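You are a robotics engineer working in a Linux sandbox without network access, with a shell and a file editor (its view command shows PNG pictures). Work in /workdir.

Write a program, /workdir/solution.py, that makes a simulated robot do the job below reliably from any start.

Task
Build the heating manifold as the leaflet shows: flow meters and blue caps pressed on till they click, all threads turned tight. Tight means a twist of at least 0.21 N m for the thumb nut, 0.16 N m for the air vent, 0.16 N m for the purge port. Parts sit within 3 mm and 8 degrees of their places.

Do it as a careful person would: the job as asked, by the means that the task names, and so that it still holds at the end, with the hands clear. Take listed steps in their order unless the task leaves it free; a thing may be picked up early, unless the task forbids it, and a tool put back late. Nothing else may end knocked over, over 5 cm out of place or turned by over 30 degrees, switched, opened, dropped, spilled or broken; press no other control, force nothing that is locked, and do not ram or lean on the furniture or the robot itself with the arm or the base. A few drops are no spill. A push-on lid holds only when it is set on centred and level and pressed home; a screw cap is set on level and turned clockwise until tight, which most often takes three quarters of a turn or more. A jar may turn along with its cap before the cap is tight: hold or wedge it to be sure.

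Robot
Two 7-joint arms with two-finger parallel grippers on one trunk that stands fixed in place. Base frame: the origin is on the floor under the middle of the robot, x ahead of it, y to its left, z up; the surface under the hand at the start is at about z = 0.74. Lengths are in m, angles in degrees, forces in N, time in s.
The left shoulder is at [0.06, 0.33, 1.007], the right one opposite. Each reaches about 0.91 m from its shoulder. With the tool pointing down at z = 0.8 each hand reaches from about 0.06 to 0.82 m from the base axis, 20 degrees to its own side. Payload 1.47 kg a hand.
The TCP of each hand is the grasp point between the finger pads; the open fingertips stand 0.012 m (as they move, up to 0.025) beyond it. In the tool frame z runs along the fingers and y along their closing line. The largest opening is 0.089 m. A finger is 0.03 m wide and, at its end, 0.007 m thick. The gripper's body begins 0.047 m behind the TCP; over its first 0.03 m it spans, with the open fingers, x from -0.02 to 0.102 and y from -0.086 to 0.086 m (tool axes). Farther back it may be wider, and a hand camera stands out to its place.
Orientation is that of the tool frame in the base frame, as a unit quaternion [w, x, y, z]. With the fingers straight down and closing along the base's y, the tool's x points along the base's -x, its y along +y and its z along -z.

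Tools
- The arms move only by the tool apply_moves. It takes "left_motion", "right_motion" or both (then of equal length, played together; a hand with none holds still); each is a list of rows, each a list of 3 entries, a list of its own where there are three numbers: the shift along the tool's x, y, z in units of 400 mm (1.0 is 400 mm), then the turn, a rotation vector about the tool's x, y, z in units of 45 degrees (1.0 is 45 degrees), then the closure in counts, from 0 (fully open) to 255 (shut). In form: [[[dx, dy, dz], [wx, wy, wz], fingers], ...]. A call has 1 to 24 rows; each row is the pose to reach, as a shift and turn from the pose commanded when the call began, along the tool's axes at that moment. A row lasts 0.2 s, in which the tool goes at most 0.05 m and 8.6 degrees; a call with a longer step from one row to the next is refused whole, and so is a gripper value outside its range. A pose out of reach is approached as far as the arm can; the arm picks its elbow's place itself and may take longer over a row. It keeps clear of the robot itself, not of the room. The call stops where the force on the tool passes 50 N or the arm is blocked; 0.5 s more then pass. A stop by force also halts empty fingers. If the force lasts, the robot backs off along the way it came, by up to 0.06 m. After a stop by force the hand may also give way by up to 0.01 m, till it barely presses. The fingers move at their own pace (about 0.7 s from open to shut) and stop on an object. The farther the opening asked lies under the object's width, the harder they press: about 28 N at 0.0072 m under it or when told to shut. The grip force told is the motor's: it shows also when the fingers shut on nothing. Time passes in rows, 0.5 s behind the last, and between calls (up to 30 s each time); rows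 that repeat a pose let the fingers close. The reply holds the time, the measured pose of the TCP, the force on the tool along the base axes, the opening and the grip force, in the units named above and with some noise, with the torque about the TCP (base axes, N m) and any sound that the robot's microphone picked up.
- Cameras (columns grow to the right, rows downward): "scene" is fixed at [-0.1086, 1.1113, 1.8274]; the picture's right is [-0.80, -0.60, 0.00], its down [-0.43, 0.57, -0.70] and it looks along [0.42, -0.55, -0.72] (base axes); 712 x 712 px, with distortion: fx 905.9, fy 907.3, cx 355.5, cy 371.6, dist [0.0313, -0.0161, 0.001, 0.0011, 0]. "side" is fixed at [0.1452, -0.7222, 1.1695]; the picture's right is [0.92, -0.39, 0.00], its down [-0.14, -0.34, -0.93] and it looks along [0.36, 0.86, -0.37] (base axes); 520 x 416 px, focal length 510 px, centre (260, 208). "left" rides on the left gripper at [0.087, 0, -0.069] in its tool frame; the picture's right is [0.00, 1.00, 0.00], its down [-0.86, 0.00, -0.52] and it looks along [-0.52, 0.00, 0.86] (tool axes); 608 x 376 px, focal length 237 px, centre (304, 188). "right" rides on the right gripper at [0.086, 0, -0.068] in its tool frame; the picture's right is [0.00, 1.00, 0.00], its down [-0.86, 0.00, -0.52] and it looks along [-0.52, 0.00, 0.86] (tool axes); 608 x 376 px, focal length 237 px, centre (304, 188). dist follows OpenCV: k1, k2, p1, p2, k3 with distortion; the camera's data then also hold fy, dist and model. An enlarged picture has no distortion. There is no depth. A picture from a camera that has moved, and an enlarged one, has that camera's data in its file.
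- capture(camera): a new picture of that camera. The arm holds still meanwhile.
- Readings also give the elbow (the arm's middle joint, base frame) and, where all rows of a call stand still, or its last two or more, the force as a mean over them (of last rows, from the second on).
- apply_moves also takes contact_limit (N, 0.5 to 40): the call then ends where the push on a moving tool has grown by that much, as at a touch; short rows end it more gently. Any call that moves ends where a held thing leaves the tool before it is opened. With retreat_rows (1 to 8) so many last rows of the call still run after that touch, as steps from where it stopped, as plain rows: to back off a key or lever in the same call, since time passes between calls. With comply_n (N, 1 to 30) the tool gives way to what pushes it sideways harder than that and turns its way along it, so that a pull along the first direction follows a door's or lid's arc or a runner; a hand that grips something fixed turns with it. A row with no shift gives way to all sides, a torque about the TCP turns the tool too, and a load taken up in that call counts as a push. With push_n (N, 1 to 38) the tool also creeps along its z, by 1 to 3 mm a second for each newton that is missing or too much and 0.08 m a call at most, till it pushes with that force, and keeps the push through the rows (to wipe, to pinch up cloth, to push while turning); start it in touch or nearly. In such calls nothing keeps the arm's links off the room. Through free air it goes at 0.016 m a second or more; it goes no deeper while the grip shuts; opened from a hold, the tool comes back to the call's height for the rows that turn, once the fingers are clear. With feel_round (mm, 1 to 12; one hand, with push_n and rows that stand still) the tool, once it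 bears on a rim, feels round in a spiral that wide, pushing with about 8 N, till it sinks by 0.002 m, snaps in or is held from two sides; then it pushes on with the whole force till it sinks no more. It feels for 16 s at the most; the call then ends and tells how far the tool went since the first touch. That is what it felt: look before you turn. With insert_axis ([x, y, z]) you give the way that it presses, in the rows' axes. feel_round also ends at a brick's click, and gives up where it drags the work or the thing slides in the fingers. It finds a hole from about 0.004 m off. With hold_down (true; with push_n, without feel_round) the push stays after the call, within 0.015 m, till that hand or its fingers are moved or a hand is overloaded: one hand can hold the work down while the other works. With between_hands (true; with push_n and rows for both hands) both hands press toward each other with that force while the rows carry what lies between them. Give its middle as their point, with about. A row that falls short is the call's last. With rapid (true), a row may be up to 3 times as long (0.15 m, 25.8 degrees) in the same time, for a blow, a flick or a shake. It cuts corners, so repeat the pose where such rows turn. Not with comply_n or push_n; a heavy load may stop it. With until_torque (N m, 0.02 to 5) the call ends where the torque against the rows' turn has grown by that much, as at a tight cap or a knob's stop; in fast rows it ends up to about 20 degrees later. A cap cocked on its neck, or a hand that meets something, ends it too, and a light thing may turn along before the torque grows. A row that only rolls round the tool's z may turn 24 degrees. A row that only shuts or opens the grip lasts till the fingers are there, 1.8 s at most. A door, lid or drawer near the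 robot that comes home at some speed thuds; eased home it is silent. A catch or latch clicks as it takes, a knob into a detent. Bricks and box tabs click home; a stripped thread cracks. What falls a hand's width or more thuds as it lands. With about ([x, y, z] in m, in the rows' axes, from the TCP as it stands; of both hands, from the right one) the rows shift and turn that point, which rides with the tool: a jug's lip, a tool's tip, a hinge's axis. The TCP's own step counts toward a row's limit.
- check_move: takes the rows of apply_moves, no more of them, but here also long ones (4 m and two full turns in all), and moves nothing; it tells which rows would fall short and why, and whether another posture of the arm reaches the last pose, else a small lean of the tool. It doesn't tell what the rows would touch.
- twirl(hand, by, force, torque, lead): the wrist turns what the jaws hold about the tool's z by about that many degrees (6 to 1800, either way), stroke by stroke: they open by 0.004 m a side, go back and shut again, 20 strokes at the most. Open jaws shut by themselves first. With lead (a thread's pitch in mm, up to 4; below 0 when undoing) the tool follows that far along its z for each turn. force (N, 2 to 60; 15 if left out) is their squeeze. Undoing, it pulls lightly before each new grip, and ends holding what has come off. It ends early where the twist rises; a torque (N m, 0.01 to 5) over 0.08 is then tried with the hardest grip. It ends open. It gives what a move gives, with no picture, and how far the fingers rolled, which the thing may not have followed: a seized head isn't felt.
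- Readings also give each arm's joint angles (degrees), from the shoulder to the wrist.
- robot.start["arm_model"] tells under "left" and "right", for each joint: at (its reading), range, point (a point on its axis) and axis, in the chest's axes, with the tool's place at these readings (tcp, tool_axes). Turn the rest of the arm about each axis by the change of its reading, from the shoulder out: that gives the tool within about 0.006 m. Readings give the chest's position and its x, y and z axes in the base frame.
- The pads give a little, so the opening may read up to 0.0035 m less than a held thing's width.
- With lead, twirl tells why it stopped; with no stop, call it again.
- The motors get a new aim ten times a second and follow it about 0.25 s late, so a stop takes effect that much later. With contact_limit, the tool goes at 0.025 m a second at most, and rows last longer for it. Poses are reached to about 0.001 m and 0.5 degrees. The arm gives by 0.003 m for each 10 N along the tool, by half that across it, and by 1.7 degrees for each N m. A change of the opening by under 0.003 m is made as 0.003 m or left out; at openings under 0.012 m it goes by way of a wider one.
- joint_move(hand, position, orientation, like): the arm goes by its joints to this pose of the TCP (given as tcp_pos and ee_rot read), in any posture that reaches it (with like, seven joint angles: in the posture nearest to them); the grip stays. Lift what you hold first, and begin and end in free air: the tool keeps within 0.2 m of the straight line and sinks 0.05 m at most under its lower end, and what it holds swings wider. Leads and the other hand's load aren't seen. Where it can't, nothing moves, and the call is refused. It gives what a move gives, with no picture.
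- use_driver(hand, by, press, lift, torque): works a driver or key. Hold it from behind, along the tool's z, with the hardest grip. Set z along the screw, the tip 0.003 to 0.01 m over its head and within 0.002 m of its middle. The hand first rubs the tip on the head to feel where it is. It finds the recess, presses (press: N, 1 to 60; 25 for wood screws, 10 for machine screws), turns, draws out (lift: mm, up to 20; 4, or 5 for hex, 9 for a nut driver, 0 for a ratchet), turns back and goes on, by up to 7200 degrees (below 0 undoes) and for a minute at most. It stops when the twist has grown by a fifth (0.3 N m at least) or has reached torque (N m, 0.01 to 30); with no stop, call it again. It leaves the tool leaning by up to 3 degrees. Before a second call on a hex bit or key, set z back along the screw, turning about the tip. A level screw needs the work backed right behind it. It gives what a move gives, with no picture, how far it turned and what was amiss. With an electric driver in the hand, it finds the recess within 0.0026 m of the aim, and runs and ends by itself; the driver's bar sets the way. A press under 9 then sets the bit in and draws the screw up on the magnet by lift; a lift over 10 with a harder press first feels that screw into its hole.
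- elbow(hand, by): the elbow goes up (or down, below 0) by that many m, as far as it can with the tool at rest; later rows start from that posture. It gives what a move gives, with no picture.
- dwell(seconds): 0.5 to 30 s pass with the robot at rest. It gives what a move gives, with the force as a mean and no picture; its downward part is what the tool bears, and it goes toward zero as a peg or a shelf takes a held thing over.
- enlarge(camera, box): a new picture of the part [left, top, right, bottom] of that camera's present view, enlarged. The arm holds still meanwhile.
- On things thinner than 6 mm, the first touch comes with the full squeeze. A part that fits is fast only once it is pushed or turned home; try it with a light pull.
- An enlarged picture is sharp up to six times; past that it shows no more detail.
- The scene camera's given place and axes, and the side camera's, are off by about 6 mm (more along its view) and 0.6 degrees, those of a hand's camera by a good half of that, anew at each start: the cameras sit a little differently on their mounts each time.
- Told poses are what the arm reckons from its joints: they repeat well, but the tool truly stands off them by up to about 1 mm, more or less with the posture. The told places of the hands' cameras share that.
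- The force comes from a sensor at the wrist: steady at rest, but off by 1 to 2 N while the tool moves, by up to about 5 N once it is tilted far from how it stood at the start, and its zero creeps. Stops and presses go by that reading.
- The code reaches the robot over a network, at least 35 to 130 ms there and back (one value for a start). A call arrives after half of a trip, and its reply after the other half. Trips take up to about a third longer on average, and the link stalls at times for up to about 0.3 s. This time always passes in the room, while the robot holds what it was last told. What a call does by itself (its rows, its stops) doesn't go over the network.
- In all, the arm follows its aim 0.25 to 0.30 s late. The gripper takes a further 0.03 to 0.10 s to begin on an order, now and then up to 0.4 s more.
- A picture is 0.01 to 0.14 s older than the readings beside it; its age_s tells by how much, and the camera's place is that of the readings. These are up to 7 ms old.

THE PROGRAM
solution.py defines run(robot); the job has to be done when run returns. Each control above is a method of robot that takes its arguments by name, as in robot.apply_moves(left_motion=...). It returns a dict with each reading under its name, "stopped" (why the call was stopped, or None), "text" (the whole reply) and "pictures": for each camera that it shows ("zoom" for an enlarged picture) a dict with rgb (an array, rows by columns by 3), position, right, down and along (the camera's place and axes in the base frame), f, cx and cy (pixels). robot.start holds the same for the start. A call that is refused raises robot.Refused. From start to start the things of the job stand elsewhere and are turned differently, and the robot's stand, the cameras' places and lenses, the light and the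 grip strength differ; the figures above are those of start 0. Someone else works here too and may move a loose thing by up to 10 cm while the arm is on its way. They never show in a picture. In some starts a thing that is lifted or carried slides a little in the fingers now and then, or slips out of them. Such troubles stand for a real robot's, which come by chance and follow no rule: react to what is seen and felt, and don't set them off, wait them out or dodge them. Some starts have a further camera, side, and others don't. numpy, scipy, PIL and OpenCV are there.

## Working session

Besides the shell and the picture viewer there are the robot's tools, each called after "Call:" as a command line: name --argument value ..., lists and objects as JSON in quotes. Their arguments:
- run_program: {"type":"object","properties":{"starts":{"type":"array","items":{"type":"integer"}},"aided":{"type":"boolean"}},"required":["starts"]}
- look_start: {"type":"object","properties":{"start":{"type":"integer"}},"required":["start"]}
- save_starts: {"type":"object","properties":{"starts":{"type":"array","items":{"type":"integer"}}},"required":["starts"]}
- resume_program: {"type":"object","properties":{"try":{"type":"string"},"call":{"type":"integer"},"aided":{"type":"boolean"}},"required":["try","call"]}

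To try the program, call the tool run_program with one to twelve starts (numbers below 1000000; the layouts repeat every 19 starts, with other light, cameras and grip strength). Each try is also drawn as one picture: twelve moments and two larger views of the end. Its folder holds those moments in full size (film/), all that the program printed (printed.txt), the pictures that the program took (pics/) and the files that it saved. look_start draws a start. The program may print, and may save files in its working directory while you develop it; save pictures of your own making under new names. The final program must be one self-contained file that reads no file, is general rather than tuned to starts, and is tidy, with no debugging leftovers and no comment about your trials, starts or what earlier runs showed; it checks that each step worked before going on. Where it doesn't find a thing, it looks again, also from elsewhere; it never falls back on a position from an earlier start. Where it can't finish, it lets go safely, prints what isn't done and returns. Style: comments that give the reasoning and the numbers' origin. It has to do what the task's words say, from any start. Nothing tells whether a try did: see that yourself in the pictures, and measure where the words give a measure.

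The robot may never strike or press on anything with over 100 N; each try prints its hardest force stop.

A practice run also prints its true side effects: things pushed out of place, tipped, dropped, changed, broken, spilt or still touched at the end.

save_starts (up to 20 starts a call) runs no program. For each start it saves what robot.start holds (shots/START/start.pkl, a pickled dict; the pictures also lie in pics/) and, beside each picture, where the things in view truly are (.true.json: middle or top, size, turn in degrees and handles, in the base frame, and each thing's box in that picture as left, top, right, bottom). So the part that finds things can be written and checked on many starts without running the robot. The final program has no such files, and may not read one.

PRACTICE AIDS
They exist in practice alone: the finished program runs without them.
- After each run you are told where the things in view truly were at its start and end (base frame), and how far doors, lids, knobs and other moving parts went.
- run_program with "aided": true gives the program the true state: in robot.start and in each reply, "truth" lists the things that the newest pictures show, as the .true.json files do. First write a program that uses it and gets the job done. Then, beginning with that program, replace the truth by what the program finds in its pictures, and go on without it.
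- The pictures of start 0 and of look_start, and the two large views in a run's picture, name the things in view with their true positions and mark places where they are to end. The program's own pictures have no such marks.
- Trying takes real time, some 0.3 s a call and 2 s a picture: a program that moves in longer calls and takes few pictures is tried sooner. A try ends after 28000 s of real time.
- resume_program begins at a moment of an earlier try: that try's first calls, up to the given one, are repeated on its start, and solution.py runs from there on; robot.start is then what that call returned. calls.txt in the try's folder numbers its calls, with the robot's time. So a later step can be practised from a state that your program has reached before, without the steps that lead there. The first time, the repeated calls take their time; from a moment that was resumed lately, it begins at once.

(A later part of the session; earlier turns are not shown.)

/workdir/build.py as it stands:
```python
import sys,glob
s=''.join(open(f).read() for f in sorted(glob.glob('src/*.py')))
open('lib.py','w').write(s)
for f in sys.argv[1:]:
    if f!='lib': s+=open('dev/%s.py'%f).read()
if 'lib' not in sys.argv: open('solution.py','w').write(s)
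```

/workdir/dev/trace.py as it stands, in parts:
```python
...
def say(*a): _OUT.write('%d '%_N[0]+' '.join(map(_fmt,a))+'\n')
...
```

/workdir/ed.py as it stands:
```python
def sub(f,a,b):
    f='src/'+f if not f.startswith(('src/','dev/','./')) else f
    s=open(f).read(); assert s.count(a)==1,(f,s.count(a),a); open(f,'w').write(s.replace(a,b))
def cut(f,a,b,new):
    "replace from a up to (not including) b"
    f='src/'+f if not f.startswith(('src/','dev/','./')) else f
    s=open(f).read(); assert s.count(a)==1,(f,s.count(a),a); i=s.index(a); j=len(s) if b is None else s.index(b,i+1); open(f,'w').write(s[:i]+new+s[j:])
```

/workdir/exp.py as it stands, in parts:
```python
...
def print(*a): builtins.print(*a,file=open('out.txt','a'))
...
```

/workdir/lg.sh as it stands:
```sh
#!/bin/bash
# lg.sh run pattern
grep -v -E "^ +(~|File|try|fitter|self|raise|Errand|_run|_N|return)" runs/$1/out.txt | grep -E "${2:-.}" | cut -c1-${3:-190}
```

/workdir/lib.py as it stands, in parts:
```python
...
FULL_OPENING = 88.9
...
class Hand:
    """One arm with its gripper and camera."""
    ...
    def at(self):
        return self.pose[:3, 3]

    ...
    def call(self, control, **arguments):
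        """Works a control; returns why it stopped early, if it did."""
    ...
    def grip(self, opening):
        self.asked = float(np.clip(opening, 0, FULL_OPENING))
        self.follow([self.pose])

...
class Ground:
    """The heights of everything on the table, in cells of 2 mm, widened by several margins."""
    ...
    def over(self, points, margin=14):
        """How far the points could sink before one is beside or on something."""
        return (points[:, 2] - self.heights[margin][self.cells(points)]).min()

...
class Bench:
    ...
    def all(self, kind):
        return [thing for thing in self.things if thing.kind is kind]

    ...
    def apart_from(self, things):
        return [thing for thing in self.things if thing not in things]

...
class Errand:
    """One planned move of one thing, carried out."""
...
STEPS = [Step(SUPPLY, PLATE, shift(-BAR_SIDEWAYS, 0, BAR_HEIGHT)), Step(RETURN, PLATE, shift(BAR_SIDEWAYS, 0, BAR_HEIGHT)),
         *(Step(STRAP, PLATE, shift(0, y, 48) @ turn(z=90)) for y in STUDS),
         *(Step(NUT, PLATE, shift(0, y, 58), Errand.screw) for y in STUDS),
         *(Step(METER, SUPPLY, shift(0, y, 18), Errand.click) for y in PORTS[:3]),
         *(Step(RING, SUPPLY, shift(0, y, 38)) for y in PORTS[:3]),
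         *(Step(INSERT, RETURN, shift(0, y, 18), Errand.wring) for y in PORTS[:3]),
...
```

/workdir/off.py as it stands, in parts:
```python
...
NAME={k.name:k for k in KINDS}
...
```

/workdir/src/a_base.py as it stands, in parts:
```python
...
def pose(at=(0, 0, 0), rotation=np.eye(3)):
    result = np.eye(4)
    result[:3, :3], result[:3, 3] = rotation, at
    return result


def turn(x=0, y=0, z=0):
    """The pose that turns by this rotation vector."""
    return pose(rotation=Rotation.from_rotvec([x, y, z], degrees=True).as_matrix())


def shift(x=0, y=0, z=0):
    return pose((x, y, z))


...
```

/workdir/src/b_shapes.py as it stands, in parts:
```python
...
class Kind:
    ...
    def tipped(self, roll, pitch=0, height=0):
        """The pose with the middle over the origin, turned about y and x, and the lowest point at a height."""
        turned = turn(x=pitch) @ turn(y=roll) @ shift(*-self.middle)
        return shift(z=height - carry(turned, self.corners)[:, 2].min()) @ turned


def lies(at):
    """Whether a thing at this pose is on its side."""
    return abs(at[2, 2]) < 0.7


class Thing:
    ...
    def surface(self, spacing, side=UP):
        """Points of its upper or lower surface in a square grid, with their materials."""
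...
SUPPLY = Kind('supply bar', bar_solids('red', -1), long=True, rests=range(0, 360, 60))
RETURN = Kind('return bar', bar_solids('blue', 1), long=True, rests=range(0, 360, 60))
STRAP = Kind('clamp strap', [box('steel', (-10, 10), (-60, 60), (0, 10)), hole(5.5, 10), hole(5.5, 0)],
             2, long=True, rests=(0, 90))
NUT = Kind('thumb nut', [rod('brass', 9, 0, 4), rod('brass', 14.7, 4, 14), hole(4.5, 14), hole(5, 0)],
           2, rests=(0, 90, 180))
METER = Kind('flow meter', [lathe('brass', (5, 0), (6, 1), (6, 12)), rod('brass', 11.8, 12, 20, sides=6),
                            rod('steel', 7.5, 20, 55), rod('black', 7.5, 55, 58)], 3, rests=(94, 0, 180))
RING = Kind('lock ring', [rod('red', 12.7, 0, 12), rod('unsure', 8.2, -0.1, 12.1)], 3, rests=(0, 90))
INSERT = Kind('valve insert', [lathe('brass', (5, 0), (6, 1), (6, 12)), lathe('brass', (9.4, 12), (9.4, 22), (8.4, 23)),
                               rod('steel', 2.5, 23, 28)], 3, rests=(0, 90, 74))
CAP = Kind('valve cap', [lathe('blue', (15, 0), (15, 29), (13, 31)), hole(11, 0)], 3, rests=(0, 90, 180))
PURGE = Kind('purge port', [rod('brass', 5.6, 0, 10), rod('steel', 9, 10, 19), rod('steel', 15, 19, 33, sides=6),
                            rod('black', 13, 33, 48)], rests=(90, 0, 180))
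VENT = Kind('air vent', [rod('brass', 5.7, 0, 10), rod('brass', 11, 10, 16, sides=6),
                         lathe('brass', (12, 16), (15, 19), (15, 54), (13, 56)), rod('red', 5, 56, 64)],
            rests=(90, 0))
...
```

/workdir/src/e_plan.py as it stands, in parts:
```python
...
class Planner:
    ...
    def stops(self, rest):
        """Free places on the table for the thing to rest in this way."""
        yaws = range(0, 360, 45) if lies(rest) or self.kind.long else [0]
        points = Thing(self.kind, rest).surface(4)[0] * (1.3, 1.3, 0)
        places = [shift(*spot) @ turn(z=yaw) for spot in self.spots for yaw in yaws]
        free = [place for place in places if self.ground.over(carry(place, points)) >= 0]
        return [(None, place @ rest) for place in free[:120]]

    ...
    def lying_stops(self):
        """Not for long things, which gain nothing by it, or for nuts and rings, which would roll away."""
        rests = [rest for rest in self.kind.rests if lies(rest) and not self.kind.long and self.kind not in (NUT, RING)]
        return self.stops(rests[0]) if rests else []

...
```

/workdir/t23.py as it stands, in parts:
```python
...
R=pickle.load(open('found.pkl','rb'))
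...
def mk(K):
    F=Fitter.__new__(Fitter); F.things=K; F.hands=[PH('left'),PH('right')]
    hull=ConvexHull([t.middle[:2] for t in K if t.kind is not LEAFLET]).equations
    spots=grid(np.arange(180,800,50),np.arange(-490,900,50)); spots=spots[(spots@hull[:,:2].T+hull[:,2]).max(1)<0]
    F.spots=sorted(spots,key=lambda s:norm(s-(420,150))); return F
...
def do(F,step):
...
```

```bash
cd /workdir && cat > t46.py <<'EOF'
from t23 import *
def one(a):
    k,si,roll,seed=a; step=STEPS[si]; kind=step.kind; rng=np.random.default_rng(seed)
    K=[Thing(NAME[n],p) for n,p in R[k][0]]; F=mk(K)
    for s in STEPS[:si]:
        t=[t for t in K if t.kind is s.kind and not t.step][0]; t.host=F.all(s.host)[0]; t.pose=t.host.pose@s.seat; t.step=s
    loose=[t for t in K if t.kind is kind and not t.step]; t=loose[0]; F.things=F.apart_from(loose); G=Ground(F.things)
    for _ in range(500):
        t.pose=shift(*F.spots[rng.integers(len(F.spots))]+rng.uniform(-25,25,2))@turn(z=rng.uniform(0,360))@kind.tipped(roll)
        if G.over(t.surface(3)[0]*(1,1,0),4)>=0: break
    F.things.append(t); at=t.middle; t0=time.time(); s,n,odd=do(F,step)
    print('OK  ' if t.step else 'FAIL',k,kind.name.split()[-1],roll,at[:2].round(),s,'%.0fs'%(time.time()-t0),flush=True)
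CASES={'insert':(12,(90,74,143)),'nut':(4,(90,180)),'ring':(9,(90,)),'cap':(15,(90,180)),'meter':(6,(0,180)),'purge':(18,(0,180)),'vent':(19,(0,)),'strap':(2,(90,)),'bar':(0,(60,120,180,-130,-20))}
if __name__=='__main__':
    n=int(sys.argv[1]); jobs=[((7*i+3*j+len(name))%19,si,roll,i*100+j) for name in sys.argv[2:] for si,rolls in [CASES[name]] for j,roll in enumerate(rolls) for i in range(n)]
    Pool(2).map(one,jobs,1)
EOF
timeout 560 python3 t46.py 4 insert bar strap 2>&1 | cut -c1-200
```

```text
OK   13 insert 90 [635. 499.]  lT(0/0 w18 2+0) rB(55/-35 w18 3+0) lP(0/0 w18 0+0) 6s
OK   6 insert 90 [ 368. -313.]  rT(0/0 w18 2+1) rB(55/-35 w18 3+1) lP(0/0 w18 0+0) 6s
OK   8 insert 90 [ 528. -120.]  rB(55/-35 w18 4+0) lP(0/0 w18 0+0) 1s
OK   1 insert 90 [634. 363.]  lT(20/20 w18 5+1) lB(55/-35 w18 3+0) lP(0/0 w18 0+0) 7s
OK   9 insert 74 [703. 292.]  lT(20/0 w18 0+1) rB(55/-35 w18 3+0) lP(0/0 w18 0+0) 5s
OK   16 insert 74 [423. 374.]  rB(45/-29 w18 3+0) lP(0/0 w18 0+0) 2s
OK   4 insert 74 [539. 661.]  lT(-20/54 w18 0+3) lP(0/0 w18 0+0) 1s
OK   11 insert 74 [365. 302.]  lT(0/0 w22 3+0) rT(35/-39 w18 3+1) lP(0/0 w18 0+0) 3s
OK   12 insert 143 [470. 626.]  lT(58/-15 w18 4+1) rB(55/-35 w18 3+1) lP(0/0 w18 0+0) 6s
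OK   0 insert 143 [605. 497.]  lT(-15/30 w18 0+3) lB(55/-35 w18 3+0) lP(0/0 w18 0+0) 7s
OK   7 insert 143 [370. -43.]  rT(-30/15 w18 3+3) rB(55/-35 w18 3+0) lP(0/0 w18 0+0) 6s
FAIL 3 bar 60 [295. 359.]  NONE 1s
OK   10 bar 60 [345. 620.]  lT(0/0 w36 0+0) lP(0/0 w32 0+0) 1s
FAIL 17 bar 60 [634. -87.]  NONE 1s
OK   5 bar 60 [556. 516.]  lT(21/21 w36 1+1) lP(0/0 w32 0+1) 2s
OK   6 bar 120 [429. 391.]  lT(0/0 w36 1+1) lT(0/0 w32 4+0) lP(0/0 w32 0+1) 1s
OK   14 insert 143 [640. 535.]  lT(15/-30 w18 0+1) rB(55/-35 w18 4+0) lP(0/0 w18 0+0) 8s
OK   1 bar 120 [585. 586.]  lT(-21/-20 w36 1+1) lT(-23/-21 w36 1+1) lP(0/0 w32 0+1) 2s
FAIL 8 bar 120 [556. 464.]  NONE 1s
OK   13 bar 120 [ 396. -117.]  rT(-21/-20 w36 1+1) purge portrT(0/0 w30 1+0) rT(-23/-21 w36 1+1) lP(0/0 w32 0+1) 3s
OK   16 bar 180 [495. 427.]  lT(0/0 w36 0+1) lT(0/0 w36 0+1) lT(0/0 w36 0+0) lP(0/0 w32 0+1) 3s
FAIL 9 bar 180 [ 599. -237.]  rT(0/0 w36 0+1) rT(0/0 w36 0+1) purge portrT(20/20 w30 1+1) rT(-9/-15 w32 1+0) rT(0/0 w32 0+0) rT(0/0 w32 0+0) 6s
OK   4 bar 180 [439. 400.]  lT(0/0 w36 0+1) lT(0/0 w36 0+1) lP(0/0 w32 4+0) 3s
OK   12 bar -130 [429. 492.]  lT(-19/-20 w36 1+1) lT(-23/-21 w36 1+1) lP(0/0 w32 0+1) 1s
OK   11 bar 180 [ 419. -283.]  rT(-21/-20 w36 1+1) rT(-23/-20 w36 1+1) rP(0/0 w32 3+2) 3s
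OK   0 bar -130 [504. 478.]  lT(0/0 w36 1+1) lT(0/0 w36 0+1) lP(0/0 w32 0+1) 3s
OK   7 bar -130 [332. 462.]  lT(-19/-20 w36 2+1) flow meterlT(0/0 w58 12+0) lP(0/0 w32 3+1) 3s
OK   15 bar -20 [ 479. -159.]  lP(0/0 w32 2+1) 0s
OK   3 bar -20 [461. 350.]  lP(0/0 w32 0+1) 0s
OK   10 bar -20 [597. 326.]  lP(0/0 w32 3+1) 0s
OK   17 bar -20 [638.  -8.]  rP(0/0 w32 0+0) 0s
OK   14 bar -130 [ 522. -177.]  rT(-19/-20 w36 1+1) valve caprT(0/0 w29 11+0) rP(0/0 w32 5+2) 3s
OK   5 strap 90 [482. 732.]  lT(0/0 w10 0+3) lP(0/0 w20 0+0) 8s
OK   12 strap 90 [ 444. -190.]  rT(-15/-10 w10 0+2) lP(0/0 w20 0+0) 12s
OK   0 strap 90 [334. 463.]  lT(-15/-10 w10 0+2) lP(0/0 w20 0+0) 11s
OK   7 strap 90 [261.  48.]  lT(0/0 w10 0+2) lP(0/0 w20 0+0) 13s
```

```bash
cd /workdir && timeout 570 python3 t46.py 4 nut ring cap meter purge vent 2>&1 | cut -c1-200
```

```text
OK   10 nut 90 [ 569. -234.]  rT(0/0 w26 4+0) lT(20/-15 w29 1+6) lP(0/0 w29 0+0) 4s
OK   3 nut 90 [368. 537.]  lT(0/0 w16 1+0) lT(45/-15 w29 2+4) lP(0/0 w29 0+0) 4s
OK   5 nut 90 [ 593. -123.]  lT(35/-15 w29 1+5) lP(0/0 w29 0+0) 2s
OK   17 nut 90 [634. -87.]  lT(45/-15 w29 2+4) lP(0/0 w29 0+0) 3s
FAIL 13 nut 180 [573.  24.]  lT(0/0 w29 0+0) lT(0/0 w29 0+0) lT(0/0 w29 0+0) lT(0/0 w29 0+0) lT(0/0 w29 0+0) lT(0/0 w29 0+0) 5s
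FAIL 6 nut 180 [621. -44.]  rT(0/0 w29 0+0) rT(0/0 w29 0+0) rT(0/0 w29 0+0) rT(0/0 w29 0+0) rT(0/0 w29 0+0) rT(0/0 w29 0+0) 8s
FAIL 1 nut 180 [589. 611.]  lT(0/0 w29 0+0) lT(0/0 w29 0+0) lT(0/0 w29 0+0) lT(0/0 w29 0+0) lT(0/0 w29 0+0) lT(0/0 w29 0+0) 5s
OK   4 ring 90 [ 518. -263.]  valve caprT(0/0 w30 0+0) rT(-35/15 w25 0+5) lP(0/0 w25 0+0) 3s
FAIL 8 nut 180 [465.   2.]  lT(0/0 w29 0+0) lT(0/0 w29 0+0) lT(0/0 w29 0+0) lT(0/0 w29 0+0) lT(0/0 w29 0+0) lT(0/0 w29 0+0) 7s
OK   11 ring 90 [335. 499.]  lT(0/45 w25 0+9) lP(0/0 w25 0+0) 2s
OK   18 ring 90 [488.  86.]  lT(20/-30 w25 6+6) lP(0/0 w25 0+0) 2s
OK   6 ring 90 [426. 461.]  lT(0/60 w25 0+9) lP(0/0 w25 0+0) 2s
OK   10 cap 90 [604. 515.]  lT(45/-30 w30 2+2) lP(0/0 w30 0+0) 3s
OK   3 cap 90 [368. 537.]  lT(0/0 w33 2+0) rT(45/-30 w30 2+2) lP(0/0 w30 0+0) 6s
OK   17 cap 90 [634. -87.]  lT(45/-30 w30 2+2) lP(0/0 w30 0+1) 4s
OK   5 cap 90 [ 593. -123.]  lT(45/-30 w30 3+2) lP(0/0 w30 0+1) 2s
OK   13 cap 180 [573.  24.]  rT(45/-30 w30 2+3) rT(45/-30 w30 2+2) lP(0/0 w30 0+1) 8s
OK   6 cap 180 [621. -44.]  lT(58/-30 w30 3+1) lT(45/-30 w30 2+2) lP(0/0 w30 0+1) 10s
OK   1 cap 180 [589. 611.]  lT(58/-30 w30 3+1) rT(45/-30 w30 2+2) lP(0/0 w30 0+0) 9s
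OK   5 meter 0 [568. 537.]  lP(0/0 w15 0+0) 0s
OK   12 meter 0 [589. 644.]  lP(0/0 w15 0+0) 0s
OK   0 meter 0 [334. 463.]  lP(0/0 w15 0+0) 0s
OK   7 meter 0 [628. 430.]  lP(0/0 w15 0+0) 0s
OK   8 cap 180 [465.   2.]  lT(45/-30 w30 2+3) lT(45/-30 w30 2+2) lP(0/0 w30 0+1) 9s
OK   8 meter 180 [582. 136.]  lT(58/-15 w23 3+2) rB(45/-49 w15 2+1) lP(0/0 w15 0+0) 6s
OK   15 meter 180 [370. 731.]  lT(58/-15 w23 3+1) rB(45/-49 w15 2+1) lP(0/0 w15 0+0) 6s
OK   3 meter 180 [282. 259.]  rT(35/-30 w23 1+5) lB(45/-49 w15 2+1) lP(0/0 w15 0+0) 5s
OK   5 port 0 [568. 537.]  lP(0/0 w26 0+0) 0s
OK   12 port 0 [589. 644.]  lP(0/0 w26 0+0) 0s
OK   0 port 0 [334. 463.]  lP(0/0 w26 0+0) 0s
OK   7 port 0 [628. 430.]  lP(0/0 w26 0+0) 0s
OK   10 meter 180 [565. 152.]  lT(-30/45 w23 1+6) rB(45/-49 w15 2+1) rP(0/0 w15 0+0) 6s
OK   8 port 180 [582. 136.]  lT(58/-30 w30 3+2) rB(45/-45 w30 2+1) lP(0/0 w26 0+0) 5s
OK   15 port 180 [370. 731.]  lT(58/-30 w30 3+2) rB(45/-45 w30 2+1) lP(0/0 w26 0+0) 5s
OK   10 port 180 [565. 152.]  lT(45/-30 w30 4+3) rB(45/-45 w30 9+1) rP(0/0 w26 0+0) 3s
OK   4 vent 0 [ 518. -263.]  rP(0/0 w30 0+0) 0s
OK   3 port 180 [282. 259.]  lT(-30/45 w30 0+6) rB(45/-45 w30 2+1) rP(0/0 w26 0+0) 4s
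OK   11 vent 0 [335. 499.]  lP(0/0 w30 0+0) 0s
OK   18 vent 0 [634. 463.]  lP(0/0 w30 0+0) 0s
OK   6 vent 0 [426. 461.]  lP(0/0 w30 0+0) 0s
```

```bash
cd /workdir && cat > e15.py <<'EOF'
from ed import *
P='src/e_plan.py'
cut(P,'''        """Not for long things, which gain''','''        return self.stops(rests[0]) if rests''','''        """Not for long things, which gain nothing by it."""
        rests = [rest for rest in self.kind.rests if lies(rest) and not self.kind.long]
''')
EOF
python3 e15.py; timeout 570 python3 t46.py 6 nut 2>&1 | grep 180 | cut -c1-200
cat > dev/drop.py <<'EOF'


# ---- development: lets go of the load in mid-carry now and then
_RNG=[None]; _ARM=[None]; _DONE=Counter()
_P={NUT:.6,INSERT:.4,CAP:.4,RING:.2,METER:.15,VENT:.3,PURGE:.3,STRAP:.3,SUPPLY:.0,RETURN:.0}
_pick=Errand.pick_up
def _pick2(self):
    if _RNG[0] is None: _RNG[0]=np.random.default_rng(int(abs(self.bench.things[0].pose[:2,3]).sum()))
    _pick(self)
    _ARM[0]=_RNG[0].random() if _RNG[0].random()<_P[self.kind] and _DONE[self.kind]<1+(self.kind.count>1) and sum(_DONE.values())<9 else None
Errand.pick_up=_pick2
_follow=Hand.follow
def _follow2(self,poses,**o):
    if _ARM[0] is None or not self.load: return _follow(self,poses,**o)
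    k=max(int(_ARM[0]*(len(poses)-1)),1); _ARM[0]=None; _DONE[self.load.kind]+=1
    poses=list(poses)+[poses[-1]]*4
    if k>18:
        _follow(self,poses[:k-10]); poses=poses[k-10:]; k=10
    rows=self.rows(self.pose,poses[:k+2]+[poses[k+1]]*2); R=list(rows.values())[0]
    for r in R[k-1:k+2]: r[2]=255*(1-(self.opening+8)/FULL_OPENING)
    say('DROP',self.load.kind.name,k,len(poses)-4,(poses[k-1]@self.in_hand)[:3,3])
    self.call('apply_moves',**rows); self.grip(0); self.grip(0)
    say('  still held?',self.opening); return 'dropped'
Hand.follow=_follow2
EOF
python3 build.py trace drop
```

```text
OK   6 nut 180 [621. -44.]  lT(58/-30 w29 3+1) rT(20/-15 w29 0+6) lP(0/0 w29 0+0) 9s
OK   13 nut 180 [573.  24.]  rT(45/-30 w29 2+2) rT(20/-15 w29 1+6) lP(0/0 w29 0+0) 7s
OK   1 nut 180 [589. 611.]  lT(58/-30 w29 4+1) lT(45/-15 w29 2+4) lP(0/0 w29 0+0) 8s
OK   8 nut 180 [465.   2.]  lT(45/-30 w29 2+2) rT(20/-15 w29 0+6) lP(0/0 w29 0+0) 8s
OK   15 nut 180 [ 551. -185.]  rT(58/-30 w29 3+1) rT(45/-15 w29 2+4) lP(0/0 w29 0+0) 7s
OK   3 nut 180 [ 298. -315.]  rT(-30/45 w29 1+5) lT(45/-15 w29 2+4) lP(0/0 w29 0+0) 7s
```

Call:
run_program --starts '[1,2003,2028,2010]' --aided true

```text
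start 1: the program ran to its end; ended at 3158 s after 1532 calls; force stops 0; side effects: none; picture: runs/034_start1/film.png
truly, at the start (base frame, m): back plate middle [0.404, 0.171, 0.777], turned -94.0 degrees; supply bar middle [0.456, 0.397, 0.764], turned 0.0 degrees; return bar middle [0.398, -0.053, 0.764], turned 4.0 degrees; clamp strap middle [0.245, 0.327, 0.745], turned 167.0 degrees; clamp strap middle [0.254, 0.145, 0.745], turned -14.0 degrees; lock ring middle [0.632, 0.629, 0.746], turned -114.0 degrees; valve insert middle [0.506, -0.222, 0.754], turned 6.0 degrees; lock ring middle [0.232, 0.464, 0.746], turned -172.0 degrees; valve insert middle [0.595, 0.101, 0.754], turned -151.0 degrees; lock ring middle [0.399, 0.595, 0.746], turned -47.0 degrees; valve insert middle [0.262, -0.206, 0.754], turned 130.0 degrees; thumb nut middle [0.567, 0.181, 0.747], turned 62.0 degrees; thumb nut middle [0.565, 0.293, 0.747], turned -155.0 degrees; flow meter middle [0.646, 0.488, 0.749], turned -140.0 degrees; valve cap middle [0.579, -0.139, 0.756], turned -165.0 degrees; flow meter middle [0.285, 0.634, 0.749], turned -85.0 degrees
truly, at the end (base frame, m): back plate middle [0.403, 0.171, 0.777], turned -94.0 degrees; supply bar middle [0.354, 0.183, 0.778], turned -94.0 degrees; return bar middle [0.454, 0.176, 0.778], turned -94.0 degrees; clamp strap middle [0.394, 0.05, 0.793], turned 86.0 degrees; clamp strap middle [0.412, 0.292, 0.793], turned 85.0 degrees; lock ring middle [0.367, 0.253, 0.816], turned -147.0 degrees; valve insert middle [0.451, 0.247, 0.804], turned 43.0 degrees; lock ring middle [0.36, 0.154, 0.816], turned 93.0 degrees; valve insert middle [0.444, 0.147, 0.804], turned -47.0 degrees; lock ring middle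 [0.364, 0.203, 0.816], turned -79.0 degrees; valve insert middle [0.448, 0.197, 0.804], turned 133.0 degrees; thumb nut middle [0.413, 0.292, 0.805], turned 46.0 degrees; thumb nut middle [0.394, 0.049, 0.805], turned 154.0 degrees; flow meter middle [0.36, 0.154, 0.819], turned -169.0 degrees; valve cap middle [0.448, 0.197, 0.809], turned -123.0 degrees; flow meter middle [0.367, 0.254, 0.819], turned -20.0 degrees
Looking again: the thumb nut slipped out of the left hand.
Looking again: the flow meter slipped out of the left hand.
Looking again: the flow meter slipped out of the left hand.
Looking again: the lock ring slipped out of the left hand.
Looking again: the valve insert slipped out of the left hand.
Looking again: the valve insert slipped out of the left hand.
Looking again: the valve cap slipped out of the right hand.
Looking again: the valve cap slipped out of the left hand.
Looking again: the valve cap slipped out of the left hand.
Looking again: the purge port slipped out of the right hand.
The manifold is built.

start 2003: the program ran to its end; ended at 3074 s after 1445 calls; force stops 0; side effects: none; picture: runs/034_start2003/film.png
truly, at the start (base frame, m): back plate middle [0.392, 0.222, 0.777], turned -90.0 degrees; supply bar middle [0.509, 0.505, 0.764], turned 179.0 degrees; return bar middle [0.377, -0.017, 0.764], turned 1.0 degrees; clamp strap middle [0.251, 0.356, 0.745], turned -18.0 degrees; clamp strap middle [0.277, 0.155, 0.745], turned -4.0 degrees; lock ring middle [0.552, 0.601, 0.746], turned 68.0 degrees; valve insert middle [0.273, 0.056, 0.754], turned 102.0 degrees; lock ring middle [0.255, 0.637, 0.746], turned -16.0 degrees; valve insert middle [0.606, 0.024, 0.754], turned -113.0 degrees; lock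 ring middle [0.319, 0.643, 0.746], turned 179.0 degrees; valve insert middle [0.462, -0.198, 0.754], turned 118.0 degrees; thumb nut middle [0.624, 0.248, 0.747], turned 179.0 degrees; thumb nut middle [0.592, 0.185, 0.747], turned -153.0 degrees; flow meter middle [0.324, 0.427, 0.749], turned 118.0 degrees; valve cap middle [0.669, -0.083, 0.756], turned 58.0 degrees; flow meter middle [0.529, 0.279, 0.749], turned -148.0 degrees
truly, at the end (base frame, m): back plate middle [0.392, 0.222, 0.777], turned -90.0 degrees; supply bar middle [0.343, 0.233, 0.778], turned -90.0 degrees; return bar middle [0.442, 0.23, 0.778], turned -90.0 degrees; clamp strap middle [0.393, 0.345, 0.793], turned -90.0 degrees; clamp strap middle [0.391, 0.101, 0.793], turned -90.0 degrees; lock ring middle [0.35, 0.304, 0.816], turned 37.0 degrees; valve insert middle [0.434, 0.251, 0.804], turned 110.0 degrees; lock ring middle [0.35, 0.204, 0.816], turned -151.0 degrees; valve insert middle [0.434, 0.302, 0.804], turned -80.0 degrees; lock ring middle [0.351, 0.253, 0.816], turned 60.0 degrees; valve insert middle [0.434, 0.201, 0.804], turned -60.0 degrees; thumb nut middle [0.391, 0.101, 0.805], turned -174.0 degrees; thumb nut middle [0.392, 0.344, 0.805], turned -105.0 degrees; flow meter middle [0.35, 0.254, 0.819], turned 89.0 degrees; valve cap middle [0.434, 0.201, 0.809], turned 7.0 degrees; flow meter middle [0.35, 0.204, 0.819], turned -150.0 degrees
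Looking again: the clamp strap slipped out of the left hand.
Looking again: the clamp strap slipped out of the right hand.
Looking again: the flow meter slipped out of the right hand.
Looking again: the flow meter slipped out of the left hand.
Looking again: the flow meter is too near to something for this grasp.
Looking again: the valve insert slipped out of the right hand.
Looking again: the valve insert slipped out of the left hand.
Looking again: the valve cap slipped out of the left hand.
The manifold is built.

start 2028: the program ran to its end; ended at 3560 s after 1734 calls; force stops 0; side effects: none; picture: runs/034_start2028/film.png
truly, at the start (base frame, m): back plate middle [0.444, 0.278, 0.777], turned -91.0 degrees; supply bar middle [0.399, 0.538, 0.764], turned 0.0 degrees; return bar middle [0.383, 0.039, 0.764], turned 0.0 degrees; clamp strap middle [0.294, 0.346, 0.745], turned -2.0 degrees; clamp strap middle [0.281, 0.153, 0.745], turned -42.0 degrees; lock ring middle [0.264, 0.71, 0.746], turned 43.0 degrees; valve insert middle [0.3, -0.132, 0.754], turned 30.0 degrees; lock ring middle [0.318, 0.722, 0.746], turned 29.0 degrees; valve insert middle [0.342, -0.228, 0.754], turned 2.0 degrees; lock ring middle [0.572, 0.76, 0.746], turned 3.0 degrees; valve insert middle [0.263, 0.233, 0.754], turned -72.0 degrees; thumb nut middle [0.536, 0.467, 0.747], turned -169.0 degrees; thumb nut middle [0.584, 0.333, 0.747], turned 132.0 degrees; flow meter middle [0.421, 0.699, 0.749], turned -156.0 degrees; valve cap middle [0.556, -0.194, 0.756], turned 126.0 degrees; flow meter middle [0.659, 0.605, 0.749], turned -43.0 degrees
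truly, at the end (base frame, m): back plate middle [0.444, 0.278, 0.777], turned -91.0 degrees; supply bar middle [0.395, 0.287, 0.778], turned -91.0 degrees; return bar middle [0.494, 0.285, 0.778], turned -91.0 degrees; clamp strap middle [0.447, 0.4, 0.793], turned 89.0 degrees; clamp strap middle [0.442, 0.155, 0.793], turned -91.0 degrees; lock ring middle [0.404, 0.358, 0.816], turned 12.0 degrees; valve insert middle [0.3, -0.132, 0.754], turned 30.0 degrees; lock ring middle [0.453, 0.36, 0.752], turned 175.0 degrees; valve insert middle [0.342, -0.228, 0.754], turned 2.0 degrees; lock ring middle [0.403, 0.307, 0.816], turned -18.0 degrees; valve insert middle [0.263, 0.233, 0.754], turned -72.0 degrees; thumb nut middle [0.446, 0.4, 0.805], turned -176.0 degrees; thumb nut middle [0.442, 0.156, 0.805], turned -166.0 degrees; flow meter middle [0.402, 0.257, 0.819], turned 179.0 degrees; valve cap middle [0.556, -0.194, 0.756], turned 126.0 degrees; flow meter middle [0.404, 0.357, 0.819], turned 43.0 degrees
Looking again: the clamp strap slipped out of the left hand.
Looking again: the clamp strap slipped out of the left hand.
Looking again: the thumb nut slipped out of the left hand.
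Looking again: the thumb nut slipped out of the left hand.
Looking again: the flow meter slipped out of the left hand.
Looking again: the flow meter could not be reached.
Looking again: the flow meter could not be reached.
Looking again: the flow meter slipped out of the right hand.
Looking again: the lock ring slipped out of the left hand.
Looking again: the lock ring slipped out of the left hand.
Looking again: there is no way to get at the lock ring.
Looking again: there is no way to get at the lock ring.
Looking again: no lock ring is in sight.
Looking again: there is no way to get at the lock ring.
Looking again: there is no way to get at the lock ring.
Looking again: there is no way to get at the lock ring.
Looking again: there is no way to get at the lock ring.
Looking again: there is no way to get at the lock ring.
Looking again: there is no way to get at the lock ring.
Looking again: there is no way to get at the lock ring.
Looking again: there is no way to get at the lock ring.
Looking again: there is no way to get at the lock ring.
Looking again: there is no way to get at the lock ring.
Looking again: there is no way to get at the lock ring.
Looking again: there is no way to get at the lock ring.
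Looking again: there is no way to get at the lock ring.
Looking again: there is no way to get at the lock ring.
Looking again: there is no way to get at the lock ring.
Looking again: there is no way to get at the lock ring.
Looking again: there is no way to get at the lock ring.
Not fitted: lock ring, valve insert, valve insert, valve insert, valve cap, valve cap, valve cap, purge port, air vent

start 2010: the program ran to its end; ended at 3002 s after 1468 calls; force stops 0; side effects: none; picture: runs/034_start2010/film.png
truly, at the start (base frame, m): back plate middle [0.475, 0.312, 0.777], turned -87.0 degrees; supply bar middle [0.421, 0.517, 0.764], turned 1.0 degrees; return bar middle [0.437, 0.074, 0.764], turned 3.0 degrees; clamp strap middle [0.318, 0.365, 0.745], turned 11.0 degrees; clamp strap middle [0.332, 0.193, 0.745], turned 5.0 degrees; lock ring middle [0.321, 0.803, 0.746], turned 143.0 degrees; valve insert middle [0.666, -0.184, 0.754], turned -3.0 degrees; lock ring middle [0.339, 0.75, 0.746], turned -64.0 degrees; valve insert middle [0.471, 0.01, 0.754], turned 3.0 degrees; lock ring middle [0.454, 0.705, 0.746], turned 81.0 degrees; valve insert middle [0.285, -0.099, 0.754], turned -120.0 degrees; thumb nut middle [0.679, 0.392, 0.747], turned -134.0 degrees; thumb nut middle [0.605, 0.364, 0.747], turned -11.0 degrees; flow meter middle [0.393, 0.706, 0.749], turned -95.0 degrees; valve cap middle [0.493, -0.104, 0.756], turned -112.0 degrees; flow meter middle [0.622, 0.586, 0.749], turned -160.0 degrees
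truly, at the end (base frame, m): back plate middle [0.475, 0.312, 0.777], turned -87.0 degrees; supply bar middle [0.424, 0.318, 0.778], turned -87.0 degrees; return bar middle [0.524, 0.323, 0.778], turned -87.0 degrees; clamp strap middle [0.481, 0.19, 0.793], turned 94.0 degrees; clamp strap middle [0.467, 0.433, 0.793], turned 94.0 degrees; lock ring middle [0.428, 0.389, 0.816], turned 61.0 degrees; valve insert middle [0.515, 0.343, 0.804], turned 74.0 degrees; lock ring middle [0.43, 0.339, 0.816], turned -165.0 degrees; valve insert middle [0.518, 0.294, 0.804], turned 135.0 degrees; lock ring middle [0.434, 0.29, 0.816], turned 15.0 degrees; valve insert middle [0.512, 0.393, 0.804], turned -52.0 degrees; thumb nut middle [0.468, 0.434, 0.805], turned -173.0 degrees; thumb nut middle [0.481, 0.19, 0.805], turned 52.0 degrees; flow meter middle [0.428, 0.389, 0.819], turned 33.0 degrees; valve cap middle [0.512, 0.393, 0.809], turned 4.0 degrees; flow meter middle [0.433, 0.29, 0.819], turned 123.0 degrees
Looking again: the thumb nut slipped out of the left hand.
Looking again: the thumb nut slipped out of the left hand.
Looking again: the lock ring slipped out of the left hand.
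Looking again: the lock ring slipped out of the left hand.
Looking again: the valve insert slipped out of the left hand.
Looking again: the valve insert slipped out of the right hand.
Looking again: the purge port slipped out of the left hand.
Looking again: the valve cap slipped out of the right hand.
Looking again: the valve cap slipped out of the left hand.
The manifold is built.
```

```bash
cd /workdir
./lg.sh 034_start2028 'DROP|TROUBLE|NOT HOME|restored|examine|SHORT|stopped|still|plan meter|look meter' 190 | head -48; for s in 1 2003 2010; do echo == $s; ./lg.sh 034_start$s 'NOT HOME|SHORT|stopped|still|too near|restored|end' 170; done
```

```text
115 DROP clamp strap 14 21 [342.6 336.6  82.2]
119 TROUBLE  the clamp strap slipped out of the left hand
150   SHORT right [266.3 321.3 119.2] 109.11 85.98 [ 67.   75.3  31.2  23.1 -44.7  70.3 -16.6]
152 examine strap n031 n032 [326.1 321.2  13.8] (0.53 3 -9 True False) (0.53 3 -10 True False) (0.53 3 -9 True False) (0.53 3 -9 True False) TRUE [-0.2  0.  -0.3] tilt 3/3
183 DROP clamp strap 11 17 [342.  375.   94.3]
187 TROUBLE  the clamp strap slipped out of the left hand
221 examine strap n047 n048 [304.5 381.8   5.1] (0.59 0 -87 False False) (0.59 0 -83 False False) (0.52 5 -19 True False) (0.52 5 -19 True False) TRUE [-0.1 -0.6  0. ] tilt 180/0
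312 DROP thumb nut 4 16 [559.9 303.6  55. ]
316 TROUBLE  the thumb nut slipped out of the left hand
350 examine nut n071 n072 [569.2 312.5   7.1] (0.77 0 103 False False) (0.77 0 110 False False) (0.70 1 121 True False) (0.69 1 120 True False) TRUE [-0.2 -0.5  0. ] tilt 0/0
358 DROP thumb nut 3 18 [575.4 296.9  51.4]
362 TROUBLE  the thumb nut slipped out of the left hand
395 examine nut n083 n084 [567.5 274.9   7.1] (0.78 180 -97 False False) (0.70 179 -90 True False) (0.70 179 -70 True False) (0.67 1 102 True False)
424 examine nut n089 n090 [506.1  59.7   7. ] (0.76 0 83 False False) (0.69 1 98 True False) (0.69 2 104 True False) (0.52 172 69 True False) TRUE [-0.2 -0.2  0. ] tilt 0/0
459 plan meter left [562.2 623.4   9.6] 4.16 None [308.9 160. ] [0, 0] 15.00
465 look meter n095 0.73 (0.86 1.00) [-0.6 -0.  -0. ]
482 plan meter left [660.2 605.4   9.6] 4.38 None [509.5  80.5] [0, 0] 15.00
486 look meter n099 0.70 (0.81 1.00) [-1.   0.2 -0. ] TRUE [0.2 0.7 0.6] tilt 94/94
503 plan meter left [421.6 698.6   9.6] 4.59 None [350.5 380.5] [0, 0] 15.00
507 look meter n103 0.74 (0.86 1.00) [-0.4  0.  -0. ] TRUE [-0.1 -0.4  0.6] tilt 94/94
524 plan meter right [529.9  59.8   9.6] 10.22 wooden block [416.  -39.8] [45, -49] 15.00
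530 look meter n107 0.75 (0.87 1.00) [ 0.6 -0.1 -0. ] TRUE [-0.  -0.1  0.8] tilt 94/94
552 plan meter left [415.5 -39.8  35. ] 10.00 supply bar [403.4 358.1] [0, 0] 15.00
559 look meter n111 0.42 (0.49 0.99) [ 0.  -0.3 -0. ] TRUE [-0.5  0.3  0. ] tilt 0/0
587 plan meter right [281.9 159.6   9.6] 10.37 wooden block [355.5 -39.8] [45, -49] 15.00
591   SHORT right [263.6 159.7 108. ] 8.55 0.65 [ 30.6  32.7  58.2 118.8 -80.1  74.  132.7]
593 look meter n115 0.76 (0.87 1.00) [-0.3  0.3 -0. ]
601   SHORT right [369.5 -25.8  83.5] 214.20 101.71 [107.4  31.2 -29.  119.2 -52.1  39.1 126.2]
617 plan meter left [355.4 -39.9  35. ] 10.00 supply bar [402.7 307.2] [0, 0] 15.00
624 look meter n119 0.42 (0.49 1.00) [-0.4 -0.7 -0. ]
630 DROP flow meter 10 13 [389.7 294.3  81.8]
634 TROUBLE  the flow meter slipped out of the left hand
668 examine meter n129 n130 [326.5 286.4   9.6] (0.70 94 179 False False) (0.70 94 179 False False) (0.64 94 179 True False) (0.63 94 179 True False)
668 plan meter left [326.5 286.4   9.6] 4.20 None [308.9 160. ] [0, 0] 15.00
675 look meter n131 0.74 (0.86 1.00) [-0.1 -0.2 -0. ]
691 plan meter right [280.6 159.6   9.6] 10.37 wooden block [355.4 -39.9] [45, -49] 15.00
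693   SHORT left [280. 620. 300.] 3.18 0.43 [-40.8 -22.2  -9.6 126.4  -3.9  75.8 -49. ]
697 look meter n135 0.74 (0.85 1.00) [-0.4  0.2 -0. ]
719 plan meter left [355.2 -39.8  34.8] 10.06 supply bar [402.7 307.2] [0, 0] 15.00
726 look meter n139 0.42 (0.49 1.00) [ 0.4 -0.3 -0. ]
752 plan meter right [331.1 360.6   9.6] 10.13 wooden block [355.2 -39.8] [45, -49] 15.00
758   SHORT right [318.1 347.7 108. ] 8.61 1.26 [-89.2 -42.4 152.8  97.5 -39.4   5.7  70.5]
760 look meter n143 0.75 (0.87 1.00) [-0.1  0.1 -0. ] TRUE [-0.7  0.5  0.1] tilt 94/94
765 TROUBLE  the flow meter could not be reached
794 plan meter right [330.9 360.7   9.6] 14.13 wooden block [355.2 -39.8] [45, -49] 15.00
798 look meter n152 0.75 (0.87 1.00) [ 0.  -0.4 -0. ] TRUE [-0.5  0.3  0.3] tilt 94/94
803 TROUBLE  the flow meter could not be reached
833 plan meter right [331.  360.3   9.6] 14.35 wooden block [475.2 -40. ] [-35, 59] 15.00
== 1
1099   SHORT right [ 280. -420.  300.] 3.06 0.47 [-33.  -48.8   7.5 143.    5.3  85.6 -28.7]
1454   SHORT left [ 475.2 -139.8  147.2] 3.17 0.08 [40.3 35.4 10.7 81.9 -7.  63.4  7.3]
1532 end, cpu 336.31
== 2003
157   SHORT right [ 280. -420.  300.] 3.10 0.23 [-22.4 -49.4   0.  143.9  -0.1  85.6 -22.3]
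571 TROUBLE  the flow meter is too near to something for this grasp
1248 NOT HOME cap
1445 end, cpu 356.16
== 2010
814 restored insert [589.4 272.9   9.5] 0
978   SHORT left [611.7 228.  105.8] 3.18 0.39 [ -2.   26.2  13.8 103.8  -7.9  51.2 -63.9]
1269   SHORT left [ 479.4 -140.1  112.7] 4.35 0.21 [43.7 37.4  6.5 84.  -4.6 59.   6.1]
1468 end, cpu 271.67
```

```bash
cd /workdir && ./lg.sh 034_start2028 . 200 | grep -v -E "review|heard" | awk '($1>=587 && $1<=617) || ($1>=833 && $1<=1130)' | grep -v -E "bear|down|line|inspect|hold|group|gone" | head -50;  ./lg.sh 034_start2003 . 200 | awk '$1>=1225 && $1<=1275' | grep -v -E "heard|line"
```

```text
587 plan meter right [281.9 159.6   9.6] 10.37 wooden block [355.5 -39.8] [45, -49] 15.00
591   SHORT right [263.6 159.7 108. ] 8.55 0.65 [ 30.6  32.7  58.2 118.8 -80.1  74.  132.7]
593 look meter n115 0.76 (0.87 1.00) [-0.3  0.3 -0. ]
601   SHORT right [369.5 -25.8  83.5] 214.20 101.71 [107.4  31.2 -29.  119.2 -52.1  39.1 126.2]
617 plan meter left [355.4 -39.9  35. ] 10.00 supply bar [402.7 307.2] [0, 0] 15.00
833 plan meter right [331.  360.3   9.6] 14.35 wooden block [475.2 -40. ] [-35, 59] 15.00
837 look meter n161 0.55 (0.65 1.00) [ 0.4  0.2 -0. ] TRUE [ 0.8 -0.1  0.1] tilt 94/94
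844 DROP flow meter 10 22 [377.5 -40.2  41.9]
848 TROUBLE  the flow meter slipped out of the right hand
876 found meter [407.1   9.5   9.6] 94.00 0.58
884 examine meter n171 n172 [406.4   9.2   9.6] (0.72 94 27 False False) (0.72 94 27 False False) (0.66 95 27 True False) (0.48 82 29 True False) TRUE [-0.5  0.  -0.4] tilt 94/94
884 plan meter left [406.4   9.2   9.6] 11.21 wooden block [355.2 -39.8] [55, -39] 15.00
890 look meter n173 0.71 (0.83 1.00) [ 0.   0.2 -0. ] TRUE [ 0.7 -0.2  0.2] tilt 94/94
912 plan meter left [354.  -39.6  34.9] 7.03 supply bar [402.  257.6] [0, 0] 15.00
915 look meter n177 0.43 (0.50 1.00) [ 0.7 -0.1 -0. ] TRUE [ 0.4  0.1 -0.1] tilt 0/0
939 plan ring left [318.  721.9   6.1] 4.41 supply bar [403.6 357.6] [0, 0] 25.40
943 look ring n181 0.76 (0.90 1.00) [-0.2  0.  -0. ] TRUE [0.2 0.1 0.1] tilt 0/0
949 DROP lock ring 10 12 [403.6 357.6 128.2]
953 TROUBLE  the lock ring slipped out of the left hand
982 found ring [453.5 359.7  13.9] 174.14 0.32
990 examine ring n191 n192 [453.6 360.2  12.5] (0.39 177 -78 True False) (0.39 3 102 True False) (0.36 12 77 True False) (0.34 174 -55 True False) TRUE [-0.6 -0.5  0.3] tilt 180/177
990 plan ring left [264.8 709.6   6.1] 4.45 supply bar [403.6 357.6] [0, 0] 25.40
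992   SHORT right [ 280. -420.  300.] 3.52 0.38 [-25.2 -48.    2.2 143.3   1.5  84.8 -24.2]
996 look ring n193 0.77 (0.90 1.00) [-0.4  0.1 -0. ] TRUE [ 0.  -0.5  0.1] tilt 0/0
1020 plan ring left [572.7 760.    6.1] 4.56 supply bar [402.8 307.1] [0, 0] 25.40
1023 look ring n197 0.75 (0.89 1.00) [-0.2 -0.1 -0. ] TRUE [-0.4 -0.5  0.1] tilt 0/0
1028 DROP lock ring 17 27 [518.1 490.9  66.8]
1032 TROUBLE  the lock ring slipped out of the left hand
1061 found ring [549.  537.8   6.1] 0.00 0.71
1071 examine ring n207 n208 [548.7 537.5   6.1] (0.75 0 93 False False) (0.75 0 -61 False False) (0.68 2 -125 True False) (0.68 178 55 True False) TRUE [ 0.5 -0.3  0.1] tilt 180/0
1071 plan ring left [548.7 537.5   6.1] 4.63 supply bar [402.8 307.1] [0, 0] 25.40
1076 look ring n209 0.74 (0.88 1.00) [ 0.1 -0.1 -0. ] TRUE [ 0.5 -0.4  0.1] tilt 180/0
1099 TROUBLE  there is no way to get at the lock ring
1125 TROUBLE  there is no way to get at the lock ring
1227 bear cap 30.2/0.0 28.0/0.0 27.1/0.1 25.4/-0.2 24.1/-0.3 22.2/-0.2 21.0/-0.2 | 19.14 [  0.   -0.5 -19.1] [ 0.1 -0.3  0.1] 
1233 bear cap 7.5/0.1 7.5/2.0 7.4/5.0 4.6/-0.1 | 2.74 [-0.4 -0.7 -2.7] [0.  0.4 0.3] 
1235 down cap 1.64 [ 0.3 -0.3 -0.2] 29.60
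1245 bear cap 1.7/-0.2 1.5/2.5 1.4/6.2 1.4/9.0 1.4/12.0 1.3/14.3 1.3/17.2 1.2/19.8 0.4/22.2 -0.5/22.5 | -4.05 [ 0.9 -0.2  4.1] [  0.1  -0.  -21.9] 
1248 inspect cap n221 0.80 0.7:0.65/0.87 1.8:0.64/0.87 3.0:0.61/0.85 9.2:0.32/0.61 [-0.4 -0.1]
1248 NOT HOME cap
1248 plan cap left [434.9 251.3  68.4] 5.18 return bar [434.9 251.3] [0, 0] 30.00
1254 look cap n222 0.65 (0.75 1.00) [-0.6  1.8  0. ]
1263 bear cap 0.0/0.0 -0.1/4.0 -0.2/10.4 -0.3/13.7 -0.4/19.4 -1.0/21.3 | -2.40 [-1.5 -0.4  2.4] [ -1.6   2.4 -23.4] snap
1266 inspect cap n223 0.82 -0.1:0.62/0.86 1.1:0.60/0.84 4.9:0.42/0.70 7.8:0.34/0.62 [-0.3  0.4]
1266 plan cap left [540.7 188.1  14.9] 9.53 None [530. 210.] [-35, 55] 30.00
1269 look cap n224 0.60 (0.75 1.00) [-0.3  1.8 -0. ] TRUE [ 0.7  1.7 -0.7] tilt 90/90
1274 hold cap n225 0.85 0.16 -1.00 0.2:0.65 0.1:0.65 0.1:0.65 2.4:0.48 TRUE [ 0.8  0.8 -0.5] tilt 90/90
```

```bash
cd /workdir && grep -h SHORT runs/02[679]_*/out.txt runs/03[34]_*/out.txt | awk '{gsub(/[][]/,""); if ($7>5 || $8>3) print}' | cut -c1-130; sed -n '595,603p' runs/034_start2028/calls.txt | cut -c1-250
```

```text
256   SHORT right 261.  159.3 108.  12.04 0.97 -94.1 -18.4 174.7 121.7 -59.8  50.4 125.3
263   SHORT right  371.8 -179.7   83.3 356.33 97.92 -75.8 -26.9 155.4 119.9 -54.4  43.1 126.3
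501   SHORT left 721.1 612.8 106.3 10.31 1.89 -15.8  71.6 -44.2  19.9  41.3  93.7  -1.4
508   SHORT left 485.7 265.4 153.7 417.91 75.41 -16.4  74.9 -41.1  20.8  39.3  89.2   0.2
440   SHORT right 235.7 329.5 106.5 46.77 7.19  68.6  50.5  18.   24.2 -14.2 106.1  -7.4
576   SHORT right 235.6 329.6 106.5 109.30 36.89  64.5  76.6  38.1  18.7 -45.9  86.1  21.3
685   SHORT right  280. -420.  300. 632.49 61.34  45.8  37.   19.8  54.6 -11.8  89.9   0.4
716   SHORT right 235.5 330.4 106.5 36.05 14.77  65.6  61.6  42.9  21.3 -40.7 101.5   3.4
851   SHORT right 235.2 330.7 106.5 60.37 20.85  66.8  63.8  25.2  23.2 -26.8  93.8   6.3
438   SHORT right 346.6 305.8 108.7 54.19 81.73   77.    47.     9.1   25.1  -35.5  103.1 -100.7
942   SHORT right 272.5 329.5 110.  104.10 89.56 -101.9  -75.7  152.2   24.2   16.6   65.3  -25.2
145   SHORT left 575.8 510.   65.7 6.50 2.01  -5.8  26.2 -14.1 109.5   9.2  45.7 -27. 
150   SHORT right 266.3 321.3 119.2 109.11 85.98  67.   75.3  31.2  23.1 -44.7  70.3 -16.6
591   SHORT right 263.6 159.7 108.  8.55 0.65  30.6  32.7  58.2 118.8 -80.1  74.  132.7
601   SHORT right 369.5 -25.8  83.5 214.20 101.71 107.4  31.2 -29.  119.2 -52.1  39.1 126.2
758   SHORT right 318.1 347.7 108.  8.61 1.26 -89.2 -42.4 152.8  97.5 -39.4   5.7  70.5
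1154   SHORT right 184.6 273.6 126.1 23.72 2.70  71.1  44.1  31.2  22.3 -24.4 115.8  -4. 
1158   SHORT right 184.6 273.6 126.1 130.33 102.45  39.2   3.   39.9 110.7  -2.5  67.   37.6
595 1438.7 s apply_moves
596 1440.0 s apply_moves
597 1441.4 s apply_moves
598 1441.5 s enlarge
599 1442.8 s apply_moves
600 1443.8 s apply_moves
601 1445.1 s elbow
602 1454.6 s apply_moves
603 1454.7 s enlarge
```

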